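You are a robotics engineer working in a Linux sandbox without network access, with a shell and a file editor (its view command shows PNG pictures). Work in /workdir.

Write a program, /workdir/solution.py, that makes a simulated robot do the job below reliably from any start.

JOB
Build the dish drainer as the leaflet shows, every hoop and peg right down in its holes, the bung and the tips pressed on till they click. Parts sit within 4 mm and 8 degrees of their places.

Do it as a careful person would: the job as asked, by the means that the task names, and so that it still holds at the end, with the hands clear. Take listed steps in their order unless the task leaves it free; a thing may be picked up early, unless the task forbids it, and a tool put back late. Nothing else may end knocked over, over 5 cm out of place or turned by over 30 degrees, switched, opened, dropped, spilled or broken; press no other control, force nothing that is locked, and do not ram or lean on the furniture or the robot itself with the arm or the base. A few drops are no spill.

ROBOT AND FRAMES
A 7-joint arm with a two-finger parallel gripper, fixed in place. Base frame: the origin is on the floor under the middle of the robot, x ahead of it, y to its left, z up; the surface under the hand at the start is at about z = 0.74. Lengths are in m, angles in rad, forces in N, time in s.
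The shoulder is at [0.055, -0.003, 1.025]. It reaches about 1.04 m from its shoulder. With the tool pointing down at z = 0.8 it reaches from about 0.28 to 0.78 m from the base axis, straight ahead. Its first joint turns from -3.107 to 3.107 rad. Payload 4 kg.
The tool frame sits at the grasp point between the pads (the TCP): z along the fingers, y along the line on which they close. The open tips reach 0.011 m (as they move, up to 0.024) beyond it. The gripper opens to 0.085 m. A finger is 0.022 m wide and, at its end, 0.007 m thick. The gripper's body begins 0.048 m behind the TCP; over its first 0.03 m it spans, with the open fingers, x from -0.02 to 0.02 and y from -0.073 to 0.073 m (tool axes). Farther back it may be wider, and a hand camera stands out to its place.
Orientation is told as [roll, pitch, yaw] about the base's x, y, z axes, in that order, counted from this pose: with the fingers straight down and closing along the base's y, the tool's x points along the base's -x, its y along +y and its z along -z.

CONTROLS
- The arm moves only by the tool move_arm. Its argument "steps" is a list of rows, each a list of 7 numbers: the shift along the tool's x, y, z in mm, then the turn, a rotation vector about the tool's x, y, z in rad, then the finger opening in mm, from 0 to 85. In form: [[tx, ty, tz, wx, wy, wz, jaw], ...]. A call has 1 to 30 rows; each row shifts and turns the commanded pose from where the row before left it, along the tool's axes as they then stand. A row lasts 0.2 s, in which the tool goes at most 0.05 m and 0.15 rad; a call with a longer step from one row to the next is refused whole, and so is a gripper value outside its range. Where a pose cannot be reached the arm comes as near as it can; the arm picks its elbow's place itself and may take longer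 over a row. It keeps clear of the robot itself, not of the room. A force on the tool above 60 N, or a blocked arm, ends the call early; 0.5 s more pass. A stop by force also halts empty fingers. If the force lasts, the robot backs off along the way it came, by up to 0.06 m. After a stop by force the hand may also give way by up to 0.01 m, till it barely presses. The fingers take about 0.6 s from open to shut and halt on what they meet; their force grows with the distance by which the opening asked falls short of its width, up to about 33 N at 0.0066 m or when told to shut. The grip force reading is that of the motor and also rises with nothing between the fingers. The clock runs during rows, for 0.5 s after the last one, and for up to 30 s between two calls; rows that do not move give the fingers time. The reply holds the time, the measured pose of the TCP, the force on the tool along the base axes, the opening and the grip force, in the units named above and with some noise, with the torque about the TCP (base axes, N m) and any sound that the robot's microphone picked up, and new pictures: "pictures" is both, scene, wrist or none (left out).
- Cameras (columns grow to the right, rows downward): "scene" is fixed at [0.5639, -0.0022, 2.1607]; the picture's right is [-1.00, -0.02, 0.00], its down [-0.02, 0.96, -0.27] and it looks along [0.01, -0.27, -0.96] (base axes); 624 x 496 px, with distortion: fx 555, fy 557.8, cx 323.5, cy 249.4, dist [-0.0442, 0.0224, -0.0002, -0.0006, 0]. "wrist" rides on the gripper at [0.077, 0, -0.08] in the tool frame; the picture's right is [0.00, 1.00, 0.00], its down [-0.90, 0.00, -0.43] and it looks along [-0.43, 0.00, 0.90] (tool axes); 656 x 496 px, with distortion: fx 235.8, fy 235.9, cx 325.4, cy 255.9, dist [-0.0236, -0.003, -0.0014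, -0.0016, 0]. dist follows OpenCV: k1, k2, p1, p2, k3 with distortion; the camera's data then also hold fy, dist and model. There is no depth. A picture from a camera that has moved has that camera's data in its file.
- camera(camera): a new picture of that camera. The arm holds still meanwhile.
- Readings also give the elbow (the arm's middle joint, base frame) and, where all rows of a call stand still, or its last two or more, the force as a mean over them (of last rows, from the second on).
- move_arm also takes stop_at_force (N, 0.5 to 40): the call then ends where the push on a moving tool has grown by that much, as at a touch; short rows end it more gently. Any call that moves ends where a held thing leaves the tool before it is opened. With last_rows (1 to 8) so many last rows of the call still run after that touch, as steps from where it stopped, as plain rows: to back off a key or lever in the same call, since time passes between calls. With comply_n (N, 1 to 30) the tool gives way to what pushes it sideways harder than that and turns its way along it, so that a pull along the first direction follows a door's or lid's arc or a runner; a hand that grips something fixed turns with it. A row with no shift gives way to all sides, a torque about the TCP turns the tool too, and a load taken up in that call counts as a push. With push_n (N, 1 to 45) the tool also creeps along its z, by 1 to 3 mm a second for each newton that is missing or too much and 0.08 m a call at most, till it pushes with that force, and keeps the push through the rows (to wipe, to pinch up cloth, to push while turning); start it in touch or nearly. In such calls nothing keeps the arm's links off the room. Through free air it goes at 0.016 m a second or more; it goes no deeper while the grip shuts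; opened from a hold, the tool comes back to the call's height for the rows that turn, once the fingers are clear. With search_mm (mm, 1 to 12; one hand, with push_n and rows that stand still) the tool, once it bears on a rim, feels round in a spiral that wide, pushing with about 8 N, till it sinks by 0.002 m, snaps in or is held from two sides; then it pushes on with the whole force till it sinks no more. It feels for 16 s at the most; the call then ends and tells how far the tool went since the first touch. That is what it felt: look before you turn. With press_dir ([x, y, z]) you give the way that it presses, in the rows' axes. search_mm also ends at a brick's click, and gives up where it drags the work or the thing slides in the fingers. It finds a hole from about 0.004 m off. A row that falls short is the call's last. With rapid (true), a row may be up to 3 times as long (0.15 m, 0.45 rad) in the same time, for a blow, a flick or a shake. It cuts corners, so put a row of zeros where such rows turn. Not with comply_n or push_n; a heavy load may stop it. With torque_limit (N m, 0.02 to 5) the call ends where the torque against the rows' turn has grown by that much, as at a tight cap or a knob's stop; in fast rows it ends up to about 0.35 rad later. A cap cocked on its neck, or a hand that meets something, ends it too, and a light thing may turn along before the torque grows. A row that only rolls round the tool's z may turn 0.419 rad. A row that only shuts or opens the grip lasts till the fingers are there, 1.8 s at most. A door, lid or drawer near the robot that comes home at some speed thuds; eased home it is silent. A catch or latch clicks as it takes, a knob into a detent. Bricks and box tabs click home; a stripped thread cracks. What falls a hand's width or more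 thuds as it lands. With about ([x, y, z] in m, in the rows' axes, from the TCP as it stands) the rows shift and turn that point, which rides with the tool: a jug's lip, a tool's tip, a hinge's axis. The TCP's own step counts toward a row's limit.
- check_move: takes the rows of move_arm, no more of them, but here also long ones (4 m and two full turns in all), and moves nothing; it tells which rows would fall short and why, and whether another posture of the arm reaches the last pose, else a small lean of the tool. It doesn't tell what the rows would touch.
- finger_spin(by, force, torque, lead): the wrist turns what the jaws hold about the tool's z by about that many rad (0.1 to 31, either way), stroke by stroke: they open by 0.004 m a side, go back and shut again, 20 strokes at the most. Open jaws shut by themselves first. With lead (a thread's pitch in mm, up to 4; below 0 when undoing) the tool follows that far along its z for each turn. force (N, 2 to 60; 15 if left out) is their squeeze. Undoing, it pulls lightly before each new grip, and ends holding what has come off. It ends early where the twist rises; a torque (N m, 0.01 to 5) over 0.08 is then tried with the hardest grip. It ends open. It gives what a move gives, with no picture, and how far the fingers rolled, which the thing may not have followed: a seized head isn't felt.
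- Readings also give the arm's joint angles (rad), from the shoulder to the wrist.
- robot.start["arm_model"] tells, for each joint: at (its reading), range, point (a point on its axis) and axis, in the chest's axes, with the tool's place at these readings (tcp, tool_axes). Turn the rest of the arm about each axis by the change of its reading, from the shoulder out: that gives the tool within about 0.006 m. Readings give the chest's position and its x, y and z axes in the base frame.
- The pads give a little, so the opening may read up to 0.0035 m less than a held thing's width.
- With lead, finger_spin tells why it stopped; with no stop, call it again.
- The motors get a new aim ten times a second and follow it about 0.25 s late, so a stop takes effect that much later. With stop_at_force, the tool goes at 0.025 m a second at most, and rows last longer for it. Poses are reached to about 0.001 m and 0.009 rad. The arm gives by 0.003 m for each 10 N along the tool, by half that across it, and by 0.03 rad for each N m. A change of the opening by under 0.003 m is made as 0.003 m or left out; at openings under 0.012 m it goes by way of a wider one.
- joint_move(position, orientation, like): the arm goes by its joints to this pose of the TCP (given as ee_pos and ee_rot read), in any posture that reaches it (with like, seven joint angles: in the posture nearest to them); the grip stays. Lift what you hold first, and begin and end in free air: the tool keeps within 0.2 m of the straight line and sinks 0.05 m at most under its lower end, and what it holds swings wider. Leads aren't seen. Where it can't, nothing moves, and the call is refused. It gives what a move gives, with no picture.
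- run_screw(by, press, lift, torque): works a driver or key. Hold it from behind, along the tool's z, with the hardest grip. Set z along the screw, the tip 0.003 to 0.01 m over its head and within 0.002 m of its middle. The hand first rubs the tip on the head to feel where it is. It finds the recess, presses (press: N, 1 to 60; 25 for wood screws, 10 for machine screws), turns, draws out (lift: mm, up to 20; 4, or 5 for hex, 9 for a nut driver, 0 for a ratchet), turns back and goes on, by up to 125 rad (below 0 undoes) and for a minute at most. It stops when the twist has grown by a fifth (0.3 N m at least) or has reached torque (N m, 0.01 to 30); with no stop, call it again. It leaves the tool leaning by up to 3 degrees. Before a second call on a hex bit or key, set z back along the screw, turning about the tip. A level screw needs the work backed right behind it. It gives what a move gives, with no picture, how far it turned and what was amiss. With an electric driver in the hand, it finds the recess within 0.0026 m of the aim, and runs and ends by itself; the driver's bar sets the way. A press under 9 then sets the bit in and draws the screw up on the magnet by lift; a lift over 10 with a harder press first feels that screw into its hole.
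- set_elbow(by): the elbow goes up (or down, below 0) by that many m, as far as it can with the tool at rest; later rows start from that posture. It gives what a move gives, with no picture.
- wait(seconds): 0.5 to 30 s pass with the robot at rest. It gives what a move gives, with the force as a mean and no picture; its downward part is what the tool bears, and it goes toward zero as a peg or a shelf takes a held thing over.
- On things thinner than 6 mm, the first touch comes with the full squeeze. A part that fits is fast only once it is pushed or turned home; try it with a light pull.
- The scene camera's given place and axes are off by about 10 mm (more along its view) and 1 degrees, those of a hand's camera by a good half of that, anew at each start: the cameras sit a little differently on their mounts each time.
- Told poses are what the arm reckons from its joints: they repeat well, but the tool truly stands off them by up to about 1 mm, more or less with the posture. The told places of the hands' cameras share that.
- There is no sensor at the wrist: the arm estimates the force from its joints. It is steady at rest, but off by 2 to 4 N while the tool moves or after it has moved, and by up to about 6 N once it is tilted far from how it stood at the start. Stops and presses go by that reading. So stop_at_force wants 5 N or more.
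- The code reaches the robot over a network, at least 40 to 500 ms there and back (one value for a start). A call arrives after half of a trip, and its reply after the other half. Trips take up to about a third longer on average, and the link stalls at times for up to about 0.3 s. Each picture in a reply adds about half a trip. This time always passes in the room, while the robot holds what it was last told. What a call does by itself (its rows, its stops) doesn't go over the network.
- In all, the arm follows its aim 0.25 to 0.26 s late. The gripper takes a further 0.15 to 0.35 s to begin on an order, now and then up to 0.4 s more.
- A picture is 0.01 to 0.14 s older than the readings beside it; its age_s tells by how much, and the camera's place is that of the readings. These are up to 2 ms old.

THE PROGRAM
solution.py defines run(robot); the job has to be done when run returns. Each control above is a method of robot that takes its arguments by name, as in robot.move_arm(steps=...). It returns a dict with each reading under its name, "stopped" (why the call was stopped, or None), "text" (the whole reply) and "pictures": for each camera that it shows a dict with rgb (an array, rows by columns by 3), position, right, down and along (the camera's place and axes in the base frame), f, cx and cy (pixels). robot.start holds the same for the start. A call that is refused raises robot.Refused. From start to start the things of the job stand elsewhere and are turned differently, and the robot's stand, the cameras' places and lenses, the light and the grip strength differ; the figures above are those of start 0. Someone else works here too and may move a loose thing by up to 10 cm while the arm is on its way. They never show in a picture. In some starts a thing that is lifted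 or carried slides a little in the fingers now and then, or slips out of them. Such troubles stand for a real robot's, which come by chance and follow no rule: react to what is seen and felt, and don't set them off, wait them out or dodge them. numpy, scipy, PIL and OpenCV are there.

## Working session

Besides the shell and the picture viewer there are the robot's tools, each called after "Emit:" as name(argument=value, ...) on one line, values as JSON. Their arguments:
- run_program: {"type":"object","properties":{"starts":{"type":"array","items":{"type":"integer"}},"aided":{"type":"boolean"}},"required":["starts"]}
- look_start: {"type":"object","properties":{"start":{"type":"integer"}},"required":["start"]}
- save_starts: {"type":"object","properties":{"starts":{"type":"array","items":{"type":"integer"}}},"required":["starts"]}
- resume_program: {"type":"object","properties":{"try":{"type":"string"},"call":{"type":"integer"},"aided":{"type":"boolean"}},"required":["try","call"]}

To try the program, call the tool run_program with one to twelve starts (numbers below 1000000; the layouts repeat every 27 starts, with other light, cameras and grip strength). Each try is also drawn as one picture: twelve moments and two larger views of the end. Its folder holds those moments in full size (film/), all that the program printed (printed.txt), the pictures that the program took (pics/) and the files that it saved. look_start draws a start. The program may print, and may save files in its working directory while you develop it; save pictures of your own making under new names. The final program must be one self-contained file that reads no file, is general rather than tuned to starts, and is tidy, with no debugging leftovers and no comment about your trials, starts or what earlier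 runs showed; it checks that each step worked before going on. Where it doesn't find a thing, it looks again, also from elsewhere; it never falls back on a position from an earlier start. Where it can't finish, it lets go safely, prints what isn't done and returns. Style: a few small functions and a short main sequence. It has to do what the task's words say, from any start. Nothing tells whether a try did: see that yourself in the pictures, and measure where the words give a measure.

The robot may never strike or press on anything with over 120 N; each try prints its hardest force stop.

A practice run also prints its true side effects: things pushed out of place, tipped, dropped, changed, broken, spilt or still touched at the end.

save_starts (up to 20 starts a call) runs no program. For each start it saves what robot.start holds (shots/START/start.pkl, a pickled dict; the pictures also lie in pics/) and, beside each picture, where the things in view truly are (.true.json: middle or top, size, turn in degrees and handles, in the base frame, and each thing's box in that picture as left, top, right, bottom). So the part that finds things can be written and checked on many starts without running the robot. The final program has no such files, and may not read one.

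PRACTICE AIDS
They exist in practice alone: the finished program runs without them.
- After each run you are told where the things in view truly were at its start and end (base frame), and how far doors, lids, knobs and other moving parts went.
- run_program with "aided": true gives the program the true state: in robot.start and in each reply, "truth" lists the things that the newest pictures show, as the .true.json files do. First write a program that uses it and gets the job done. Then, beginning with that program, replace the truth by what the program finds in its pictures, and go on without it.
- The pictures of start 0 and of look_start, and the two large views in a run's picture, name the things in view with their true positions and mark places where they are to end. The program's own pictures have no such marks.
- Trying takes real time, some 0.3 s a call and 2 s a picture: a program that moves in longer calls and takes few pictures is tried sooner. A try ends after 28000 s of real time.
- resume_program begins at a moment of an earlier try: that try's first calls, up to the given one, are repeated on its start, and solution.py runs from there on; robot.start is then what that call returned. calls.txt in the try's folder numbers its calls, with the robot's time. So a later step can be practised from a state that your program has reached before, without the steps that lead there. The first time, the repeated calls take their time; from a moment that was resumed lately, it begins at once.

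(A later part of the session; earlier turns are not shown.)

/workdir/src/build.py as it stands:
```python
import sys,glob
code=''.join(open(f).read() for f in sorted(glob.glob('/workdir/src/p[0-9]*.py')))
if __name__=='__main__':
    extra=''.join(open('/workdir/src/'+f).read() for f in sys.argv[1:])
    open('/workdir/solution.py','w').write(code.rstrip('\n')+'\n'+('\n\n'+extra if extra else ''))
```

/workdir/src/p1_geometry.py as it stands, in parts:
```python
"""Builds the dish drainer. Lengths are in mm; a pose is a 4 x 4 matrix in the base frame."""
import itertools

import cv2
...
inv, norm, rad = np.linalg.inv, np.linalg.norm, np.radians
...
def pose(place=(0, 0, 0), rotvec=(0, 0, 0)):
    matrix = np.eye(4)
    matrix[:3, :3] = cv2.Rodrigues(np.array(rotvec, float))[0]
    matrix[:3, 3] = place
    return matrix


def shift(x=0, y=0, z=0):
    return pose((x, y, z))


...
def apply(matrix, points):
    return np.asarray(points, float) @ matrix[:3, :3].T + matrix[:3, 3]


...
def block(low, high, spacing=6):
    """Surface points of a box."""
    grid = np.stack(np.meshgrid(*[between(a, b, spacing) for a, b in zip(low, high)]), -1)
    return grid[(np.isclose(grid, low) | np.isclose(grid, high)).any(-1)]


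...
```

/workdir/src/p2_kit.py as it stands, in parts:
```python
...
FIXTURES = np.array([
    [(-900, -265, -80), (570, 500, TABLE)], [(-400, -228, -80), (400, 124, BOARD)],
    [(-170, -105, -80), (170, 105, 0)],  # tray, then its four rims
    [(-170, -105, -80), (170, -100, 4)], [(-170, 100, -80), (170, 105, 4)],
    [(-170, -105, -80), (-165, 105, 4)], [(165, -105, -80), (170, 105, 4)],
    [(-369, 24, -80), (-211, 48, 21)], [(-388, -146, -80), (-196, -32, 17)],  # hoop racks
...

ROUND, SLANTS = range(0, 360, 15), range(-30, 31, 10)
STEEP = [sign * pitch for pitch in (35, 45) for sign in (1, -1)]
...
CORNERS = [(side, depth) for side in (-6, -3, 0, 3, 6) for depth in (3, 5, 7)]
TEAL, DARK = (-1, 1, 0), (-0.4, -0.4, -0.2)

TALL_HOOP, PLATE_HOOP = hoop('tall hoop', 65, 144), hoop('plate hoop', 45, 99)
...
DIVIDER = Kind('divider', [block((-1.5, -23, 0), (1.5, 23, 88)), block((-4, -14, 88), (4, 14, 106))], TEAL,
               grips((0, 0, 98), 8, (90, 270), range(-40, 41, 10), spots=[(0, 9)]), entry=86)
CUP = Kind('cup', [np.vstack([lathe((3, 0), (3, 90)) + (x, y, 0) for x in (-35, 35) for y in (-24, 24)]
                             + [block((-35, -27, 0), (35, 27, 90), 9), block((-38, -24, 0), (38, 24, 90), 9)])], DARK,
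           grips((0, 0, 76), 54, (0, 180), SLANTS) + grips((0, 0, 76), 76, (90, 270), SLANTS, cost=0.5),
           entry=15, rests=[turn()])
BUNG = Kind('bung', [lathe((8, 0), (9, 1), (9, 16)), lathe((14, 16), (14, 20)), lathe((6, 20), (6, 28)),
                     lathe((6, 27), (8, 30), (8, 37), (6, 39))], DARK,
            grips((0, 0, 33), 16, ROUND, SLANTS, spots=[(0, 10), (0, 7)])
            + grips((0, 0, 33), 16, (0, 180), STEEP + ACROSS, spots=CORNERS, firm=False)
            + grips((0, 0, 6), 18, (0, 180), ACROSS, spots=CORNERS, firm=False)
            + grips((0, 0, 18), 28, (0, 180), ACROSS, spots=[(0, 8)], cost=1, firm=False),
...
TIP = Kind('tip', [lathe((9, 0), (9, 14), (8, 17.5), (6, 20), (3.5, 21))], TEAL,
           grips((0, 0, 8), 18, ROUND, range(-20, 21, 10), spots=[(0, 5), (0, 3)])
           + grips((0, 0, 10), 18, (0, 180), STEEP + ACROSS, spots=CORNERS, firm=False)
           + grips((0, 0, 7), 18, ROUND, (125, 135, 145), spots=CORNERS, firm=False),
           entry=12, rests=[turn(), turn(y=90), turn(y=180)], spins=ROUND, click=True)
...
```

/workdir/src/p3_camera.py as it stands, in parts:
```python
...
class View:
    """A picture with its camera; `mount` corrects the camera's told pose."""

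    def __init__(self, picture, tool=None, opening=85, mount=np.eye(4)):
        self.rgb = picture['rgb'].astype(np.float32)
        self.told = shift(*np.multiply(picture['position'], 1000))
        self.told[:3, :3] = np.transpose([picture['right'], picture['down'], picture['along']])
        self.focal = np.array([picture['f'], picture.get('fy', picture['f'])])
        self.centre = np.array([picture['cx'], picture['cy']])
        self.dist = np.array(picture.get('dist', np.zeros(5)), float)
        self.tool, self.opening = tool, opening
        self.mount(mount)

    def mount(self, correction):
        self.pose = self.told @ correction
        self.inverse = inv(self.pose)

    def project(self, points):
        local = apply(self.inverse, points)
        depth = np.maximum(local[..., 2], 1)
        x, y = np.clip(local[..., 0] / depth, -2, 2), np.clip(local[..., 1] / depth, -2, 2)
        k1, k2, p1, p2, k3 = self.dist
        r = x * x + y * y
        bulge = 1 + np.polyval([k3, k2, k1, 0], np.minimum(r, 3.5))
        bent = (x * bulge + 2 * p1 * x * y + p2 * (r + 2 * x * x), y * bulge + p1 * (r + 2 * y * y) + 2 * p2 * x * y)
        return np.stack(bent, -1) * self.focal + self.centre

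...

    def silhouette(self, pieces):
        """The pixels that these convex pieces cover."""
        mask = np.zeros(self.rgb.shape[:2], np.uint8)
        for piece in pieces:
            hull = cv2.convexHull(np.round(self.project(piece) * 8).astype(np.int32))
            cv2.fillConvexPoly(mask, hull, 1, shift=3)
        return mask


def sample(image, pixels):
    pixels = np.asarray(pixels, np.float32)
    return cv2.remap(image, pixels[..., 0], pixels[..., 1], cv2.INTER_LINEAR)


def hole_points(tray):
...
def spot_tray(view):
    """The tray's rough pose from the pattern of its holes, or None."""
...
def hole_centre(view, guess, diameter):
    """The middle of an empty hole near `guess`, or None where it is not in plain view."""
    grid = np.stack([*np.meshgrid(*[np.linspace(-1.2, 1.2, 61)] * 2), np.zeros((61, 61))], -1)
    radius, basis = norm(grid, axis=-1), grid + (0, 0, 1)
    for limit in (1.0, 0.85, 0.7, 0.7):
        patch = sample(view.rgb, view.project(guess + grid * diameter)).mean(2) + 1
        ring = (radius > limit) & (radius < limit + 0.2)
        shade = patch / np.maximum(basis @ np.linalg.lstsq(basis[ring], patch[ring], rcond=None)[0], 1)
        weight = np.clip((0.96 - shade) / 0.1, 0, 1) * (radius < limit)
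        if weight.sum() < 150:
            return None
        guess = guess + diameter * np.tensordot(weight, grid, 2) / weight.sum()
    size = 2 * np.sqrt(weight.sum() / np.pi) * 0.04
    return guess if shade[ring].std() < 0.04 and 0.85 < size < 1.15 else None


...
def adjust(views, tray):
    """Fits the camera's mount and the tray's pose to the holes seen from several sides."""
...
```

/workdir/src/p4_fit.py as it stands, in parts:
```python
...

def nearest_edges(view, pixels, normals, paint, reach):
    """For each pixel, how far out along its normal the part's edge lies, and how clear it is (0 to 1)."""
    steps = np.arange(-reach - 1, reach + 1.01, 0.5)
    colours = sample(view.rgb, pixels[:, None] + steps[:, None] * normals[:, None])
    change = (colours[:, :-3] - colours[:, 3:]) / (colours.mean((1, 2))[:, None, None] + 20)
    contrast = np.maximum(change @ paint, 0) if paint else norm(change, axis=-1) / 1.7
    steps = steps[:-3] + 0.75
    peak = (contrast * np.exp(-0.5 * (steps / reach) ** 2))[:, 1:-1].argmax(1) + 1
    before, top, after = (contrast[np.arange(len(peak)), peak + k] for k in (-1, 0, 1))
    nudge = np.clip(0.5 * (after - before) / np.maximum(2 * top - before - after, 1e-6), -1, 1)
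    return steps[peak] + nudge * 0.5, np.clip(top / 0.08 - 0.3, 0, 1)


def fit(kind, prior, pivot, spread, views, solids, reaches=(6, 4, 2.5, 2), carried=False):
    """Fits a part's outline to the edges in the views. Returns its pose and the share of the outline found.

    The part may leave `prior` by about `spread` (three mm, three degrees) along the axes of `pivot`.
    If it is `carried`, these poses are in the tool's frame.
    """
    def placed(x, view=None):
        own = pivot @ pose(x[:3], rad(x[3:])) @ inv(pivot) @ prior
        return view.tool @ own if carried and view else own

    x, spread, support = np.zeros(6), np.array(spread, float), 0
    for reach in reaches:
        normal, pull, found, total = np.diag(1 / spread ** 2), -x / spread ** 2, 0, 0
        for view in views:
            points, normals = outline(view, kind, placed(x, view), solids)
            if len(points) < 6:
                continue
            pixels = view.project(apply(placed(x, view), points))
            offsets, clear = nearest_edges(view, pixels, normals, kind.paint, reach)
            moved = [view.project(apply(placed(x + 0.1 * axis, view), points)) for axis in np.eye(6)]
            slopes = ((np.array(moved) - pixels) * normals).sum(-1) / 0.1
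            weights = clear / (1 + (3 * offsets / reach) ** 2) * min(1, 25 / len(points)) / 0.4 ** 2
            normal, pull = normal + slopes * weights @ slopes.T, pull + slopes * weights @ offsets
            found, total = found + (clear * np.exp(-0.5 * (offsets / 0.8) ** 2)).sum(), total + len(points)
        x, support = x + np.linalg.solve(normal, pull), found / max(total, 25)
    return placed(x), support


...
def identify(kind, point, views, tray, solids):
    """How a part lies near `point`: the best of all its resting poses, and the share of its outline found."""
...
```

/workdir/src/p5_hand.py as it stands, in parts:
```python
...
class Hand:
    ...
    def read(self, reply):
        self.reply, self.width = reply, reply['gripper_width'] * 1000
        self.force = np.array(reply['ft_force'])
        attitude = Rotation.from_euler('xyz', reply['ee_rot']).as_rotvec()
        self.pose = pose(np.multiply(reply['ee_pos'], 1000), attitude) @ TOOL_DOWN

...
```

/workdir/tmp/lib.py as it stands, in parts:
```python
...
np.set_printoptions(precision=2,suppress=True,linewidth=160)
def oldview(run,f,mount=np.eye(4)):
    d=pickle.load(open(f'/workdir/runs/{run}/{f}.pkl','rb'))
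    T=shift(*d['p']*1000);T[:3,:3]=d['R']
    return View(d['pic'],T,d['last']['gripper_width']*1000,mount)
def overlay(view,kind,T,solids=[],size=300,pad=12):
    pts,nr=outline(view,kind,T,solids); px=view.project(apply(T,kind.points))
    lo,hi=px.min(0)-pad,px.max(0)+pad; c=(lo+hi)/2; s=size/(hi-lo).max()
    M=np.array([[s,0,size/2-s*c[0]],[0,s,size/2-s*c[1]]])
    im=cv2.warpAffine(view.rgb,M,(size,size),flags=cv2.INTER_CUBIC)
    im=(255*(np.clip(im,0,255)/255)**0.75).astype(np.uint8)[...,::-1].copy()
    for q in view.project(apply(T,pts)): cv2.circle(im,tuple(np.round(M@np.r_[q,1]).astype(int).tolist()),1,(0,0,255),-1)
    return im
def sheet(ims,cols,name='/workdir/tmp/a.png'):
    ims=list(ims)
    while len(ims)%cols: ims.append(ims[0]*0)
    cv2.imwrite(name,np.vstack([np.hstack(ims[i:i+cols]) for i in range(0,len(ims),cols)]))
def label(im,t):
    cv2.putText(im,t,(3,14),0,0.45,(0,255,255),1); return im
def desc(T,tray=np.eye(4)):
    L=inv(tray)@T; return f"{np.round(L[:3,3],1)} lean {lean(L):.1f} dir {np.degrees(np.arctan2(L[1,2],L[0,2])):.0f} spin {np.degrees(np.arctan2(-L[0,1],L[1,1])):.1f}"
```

View /workdir/tmp/a.png

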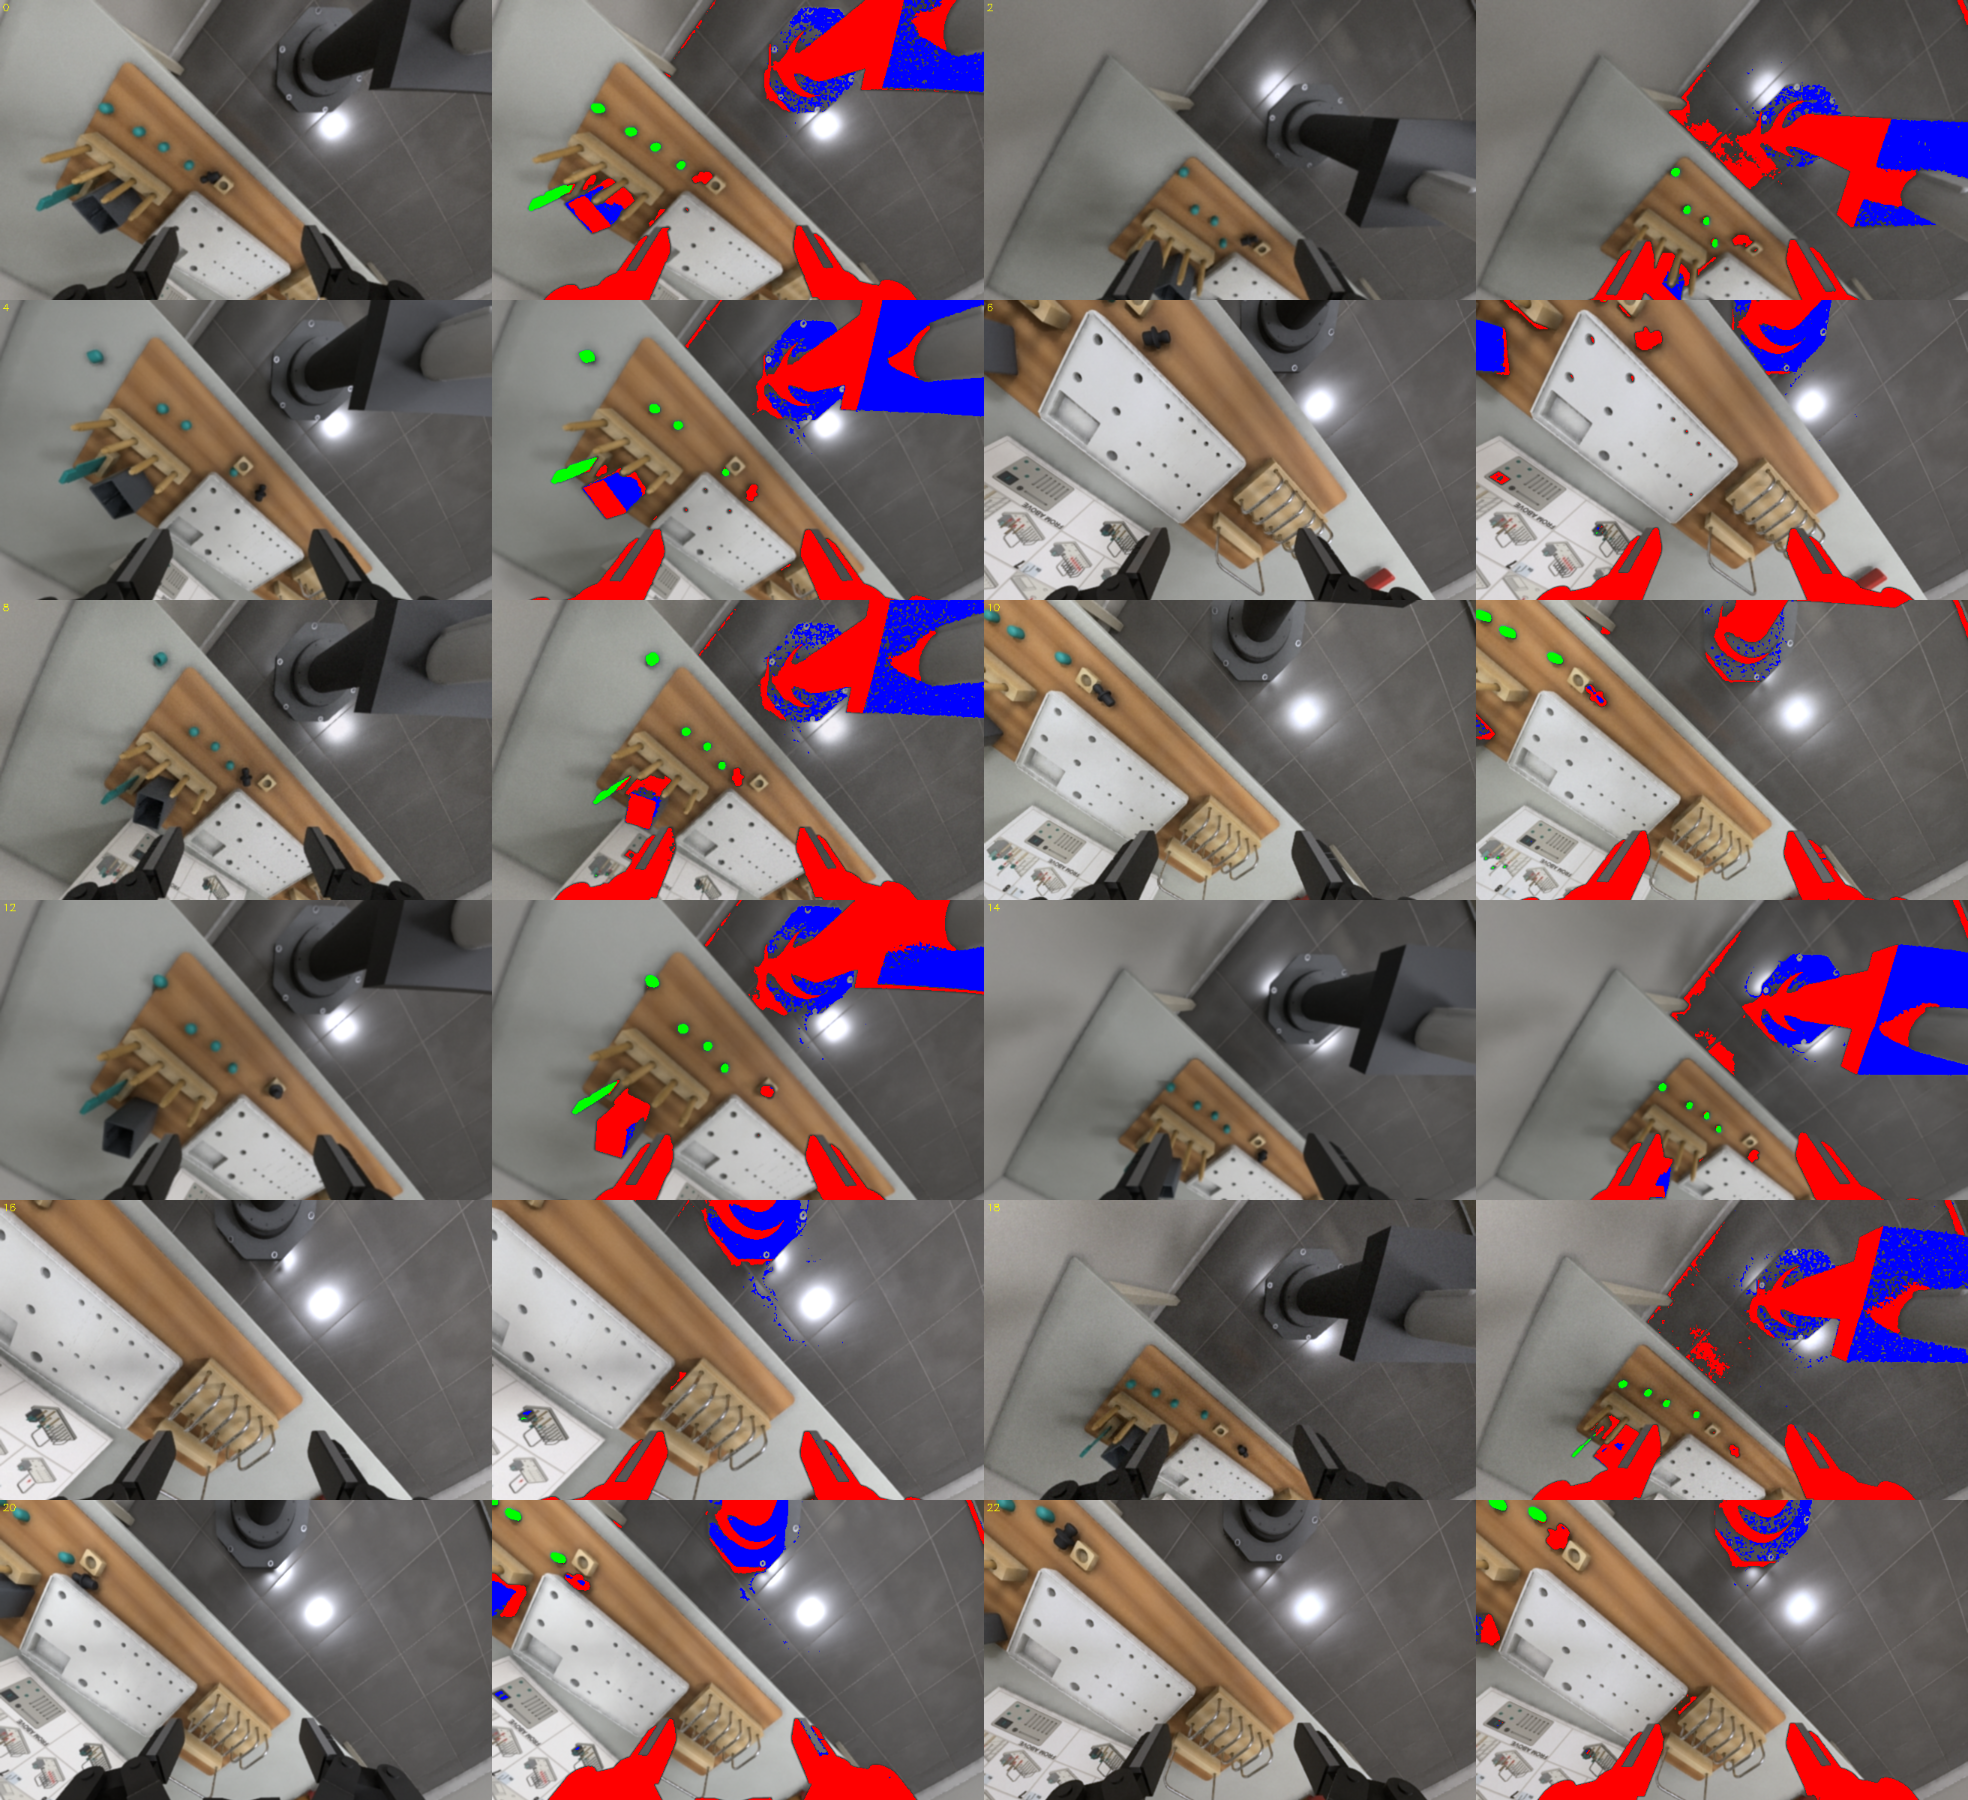

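```bash
cd /workdir/src; python3 - <<'E'
import re
s=open('p2_kit.py').read()
s=s.replace("""TEAL, DARK = (-1, 1, 0), (-0.4, -0.4, -0.2)
""","")
s=s.replace('''ROUND, SLANTS = range''','''def teal(red, green, blue):
    return np.clip((green - red) / (green + 0.08) / 0.2 - 0.5, 0, 1)


def dark(red, green, blue):
    dim = np.clip((0.42 - green + 3 * np.maximum(blue - red, 0)) / 0.12, 0, 1)
    return dim * np.clip((blue + 0.03) / (red + 0.03) / 0.15 - 4.6, 0, 1) * (1 - teal(red, green, blue))


TEAL, DARK = (teal, (-1, 1, 0)), (dark, (-1, -0.2, 0.2))  # a test of the colour; how it changes at an edge
ROUND, SLANTS = range''')
open('p2_kit.py','w').write(s)
s=open('p3_camera.py').read()
s=s.replace('''    """A picture with its camera; `mount` corrects the camera's told pose."""

    def __init__(self, picture, tool=None, opening=85, mount=np.eye(4)):
        self.rgb = picture['rgb'].astype(np.float32)
''','''    """A picture with its camera; `mount` corrects the camera's told pose and `white` its colours."""

    def __init__(self, picture, tool=None, opening=85, mount=np.eye(4), white=180):
        self.rgb = (picture['rgb'] / white).astype(np.float32)
''')
s=s.replace('''    def project(self, points):''','''    def seen_from(self, tool):
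        """The same camera with the hand at another pose."""
        other = copy.copy(self)
        other.told, other.tool = tool @ inv(self.tool) @ self.pose, tool
        other.mount(np.eye(4))
        return other

    def project(self, points):''')
s=s.replace('''    def silhouette(self, pieces):
        """The pixels that these convex pieces cover."""
        mask = np.zeros(self.rgb.shape[:2], np.uint8)
        for piece in pieces:
            hull = cv2.convexHull(np.round(self.project(piece) * 8).astype(np.int32))
            cv2.fillConvexPoly(mask, hull, 1, shift=3)
        return mask

''','')
s=s.replace("\n\n\n\ndef sample","\n\n\ndef sample")
s=s.replace(".mean(2) + 1\n",".mean(2) + 0.01\n").replace("rcond=None)[0], 1)","rcond=None)[0], 0.01)")
open('p3_camera.py','w').write(s)
s=open('p1_geometry.py').read()
s=s.replace("import itertools\n","import copy\nimport itertools\n")
open('p1_geometry.py','w').write(s)
s=open('p4_fit.py').read()
old=s[s.index("def nearest_edges"):s.index("def fit(")]
new='''def nearest_edges(view, pixels, normals, paint, reach):
    """For each pixel, how far out along its normal the part's edge lies, and how clear it is (0 to 1)."""
    steps = np.arange(-reach - 2.5, reach + 2.51, 0.5)
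    colours = sample(view.rgb, pixels[:, None] + steps[:, None] * normals[:, None])
    change = (colours[:, 3:-6] - colours[:, 6:-3]) / (colours.mean((1, 2))[:, None, None] + 0.1)
    if paint:
        painted = paint[0](*colours.transpose(2, 0, 1))
        contrast = np.maximum(change @ paint[1], 0) * np.clip(2 * (painted[:, :-9] - painted[:, 9:]), 0, 1)
    else:
        contrast = norm(change, axis=-1) / 1.7
    steps = steps[:-9] + 2.25
    peak = (contrast * np.exp(-0.5 * (steps / reach) ** 2))[:, 1:-1].argmax(1) + 1
    before, top, after = (contrast[np.arange(len(peak)), peak + k] for k in (-1, 0, 1))
    nudge = np.clip(0.5 * (after - before) / np.maximum(2 * top - before - after, 1e-6), -1, 1)
    return steps[peak] + nudge * 0.5, np.clip(top / 0.08 - 0.3, 0, 1)


'''
s=s.replace(old,new)
open('p4_fit.py','w').write(s)
s=open('../tmp/lib.py').read()
s=s.replace("def oldview(run,f,mount=np.eye(4)):","def oldview(run,f,mount=np.eye(4),white=180):").replace("*1000,mount)","*1000,mount,white)")
s=s.replace("(np.clip(im,0,255)/255)**0.75","np.clip(im*0.75,0,1)**0.75")
open('../tmp/lib.py','w').write(s)
E
cd ../tmp; cat > t10.py <<'E'
from lib import *
ims=[]
for s,items in ((4,[(BUNG,(55,-150),'p0 p1'),(TIP,(135,-133),'p0 p1'),(TIP,(462,-130),'p3 p4'),(CUP,(271,44),'p5 c0 p2'),(TIP,(318,-128),'p3 p4')]),(10,[(BUNG,(92,-160),'p0 p1'),(TIP,(432,-110),'p3 p4'),(CUP,(271,87),'p5 c0 p2')]),(15,[(BUNG,(130,-160),'p0 p1'),(TIP,(445,-190),'p3 p4'),(CUP,(259,-7),'p5 c0 p2'),(DIVIDER,(345.5,46),'p5 c7')])):
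    run=f'006_start{s}'
    V=[oldview(run,f'c{k}') for k in range(8)]
    t=time.time(); mount,tray=adjust(V,spot_tray(V[0])); print(s,mount[:3,3],tray[:3,3],time.time()-t)
    white=180*np.median(sample(V[0].rgb,V[0].project(apply(tray,block((-150,-60,0),(40,0,0),10)))[None])[0],0)
    solids=[(tray,FIXTURES)]
    for kind,xy,names in items:
        vs=[oldview(run,n,mount,white) for n in names.split()]
        t=time.time()
        if kind is DIVIDER: T,sup=fit(kind,tray@shift(*xy,-20),tray@shift(*xy,-10),(1,1,1,2,3,2),vs,solids)
        else: T,sup=identify(kind,apply(tray,(*xy,0)),vs,tray,solids)
        print('  ',kind.name,desc(T,tray),round(sup,2),round(time.time()-t,1))
        ims+=[label(overlay(v,kind,T,solids),f'{s} {sup:.2f}') for v in vs[:2]]
sheet(ims,6)
E
python3 t10.py
```

```text
4 [1.54 0.47 7.04] [ 482.   -397.05  774.06] 1.1695988178253174
   bung [  48.8 -125.8   -9.4] lean 93.4 dir -60 spin -60.2 0.83 0.6
   tip [ 136.2 -133.2  -24.9] lean 0.8 dir -106 spin 149.6 0.91 0.2
   tip [ 458.7 -107.4  -36.1] lean 4.0 dir -25 spin 156.8 0.89 0.2
   cup [276.4  44.8 -25.3] lean 3.5 dir 168 spin -27.1 0.41 0.4
   tip [ 318.7 -126.5  -24.8] lean 3.1 dir -62 spin 142.2 0.9 0.2
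10 [ 1.9  -0.51  5.28] [ 517.42 -431.07  773.94] 1.2137024402618408
   bung [  73.6 -159.1   -8.1] lean 91.1 dir -8 spin -7.9 0.73 0.7
   tip [ 432.  -107.6  -14.9] lean 176.6 dir 72 spin 131.3 0.89 0.2
   cup [271.5  87.  -25.1] lean 0.2 dir -157 spin -14.3 0.81 0.4
15 [ 0.93  2.84 -3.05] [ 552.12 -325.42  774.18] 1.2356858253479004
   bung [ 131.3 -158.8  -23.8] lean 1.9 dir 94 spin 133.9 0.75 0.6
   tip [ 441.3 -174.7  -17.8] lean 177.1 dir 37 spin 130.8 0.76 0.2
   cup [259.4  -6.2 -25.2] lean 0.3 dir -82 spin 179.4 0.55 0.4
   divider [343.8  45.8 -19.4] lean 1.2 dir -13 spin -2.9 0.59 0.0
```

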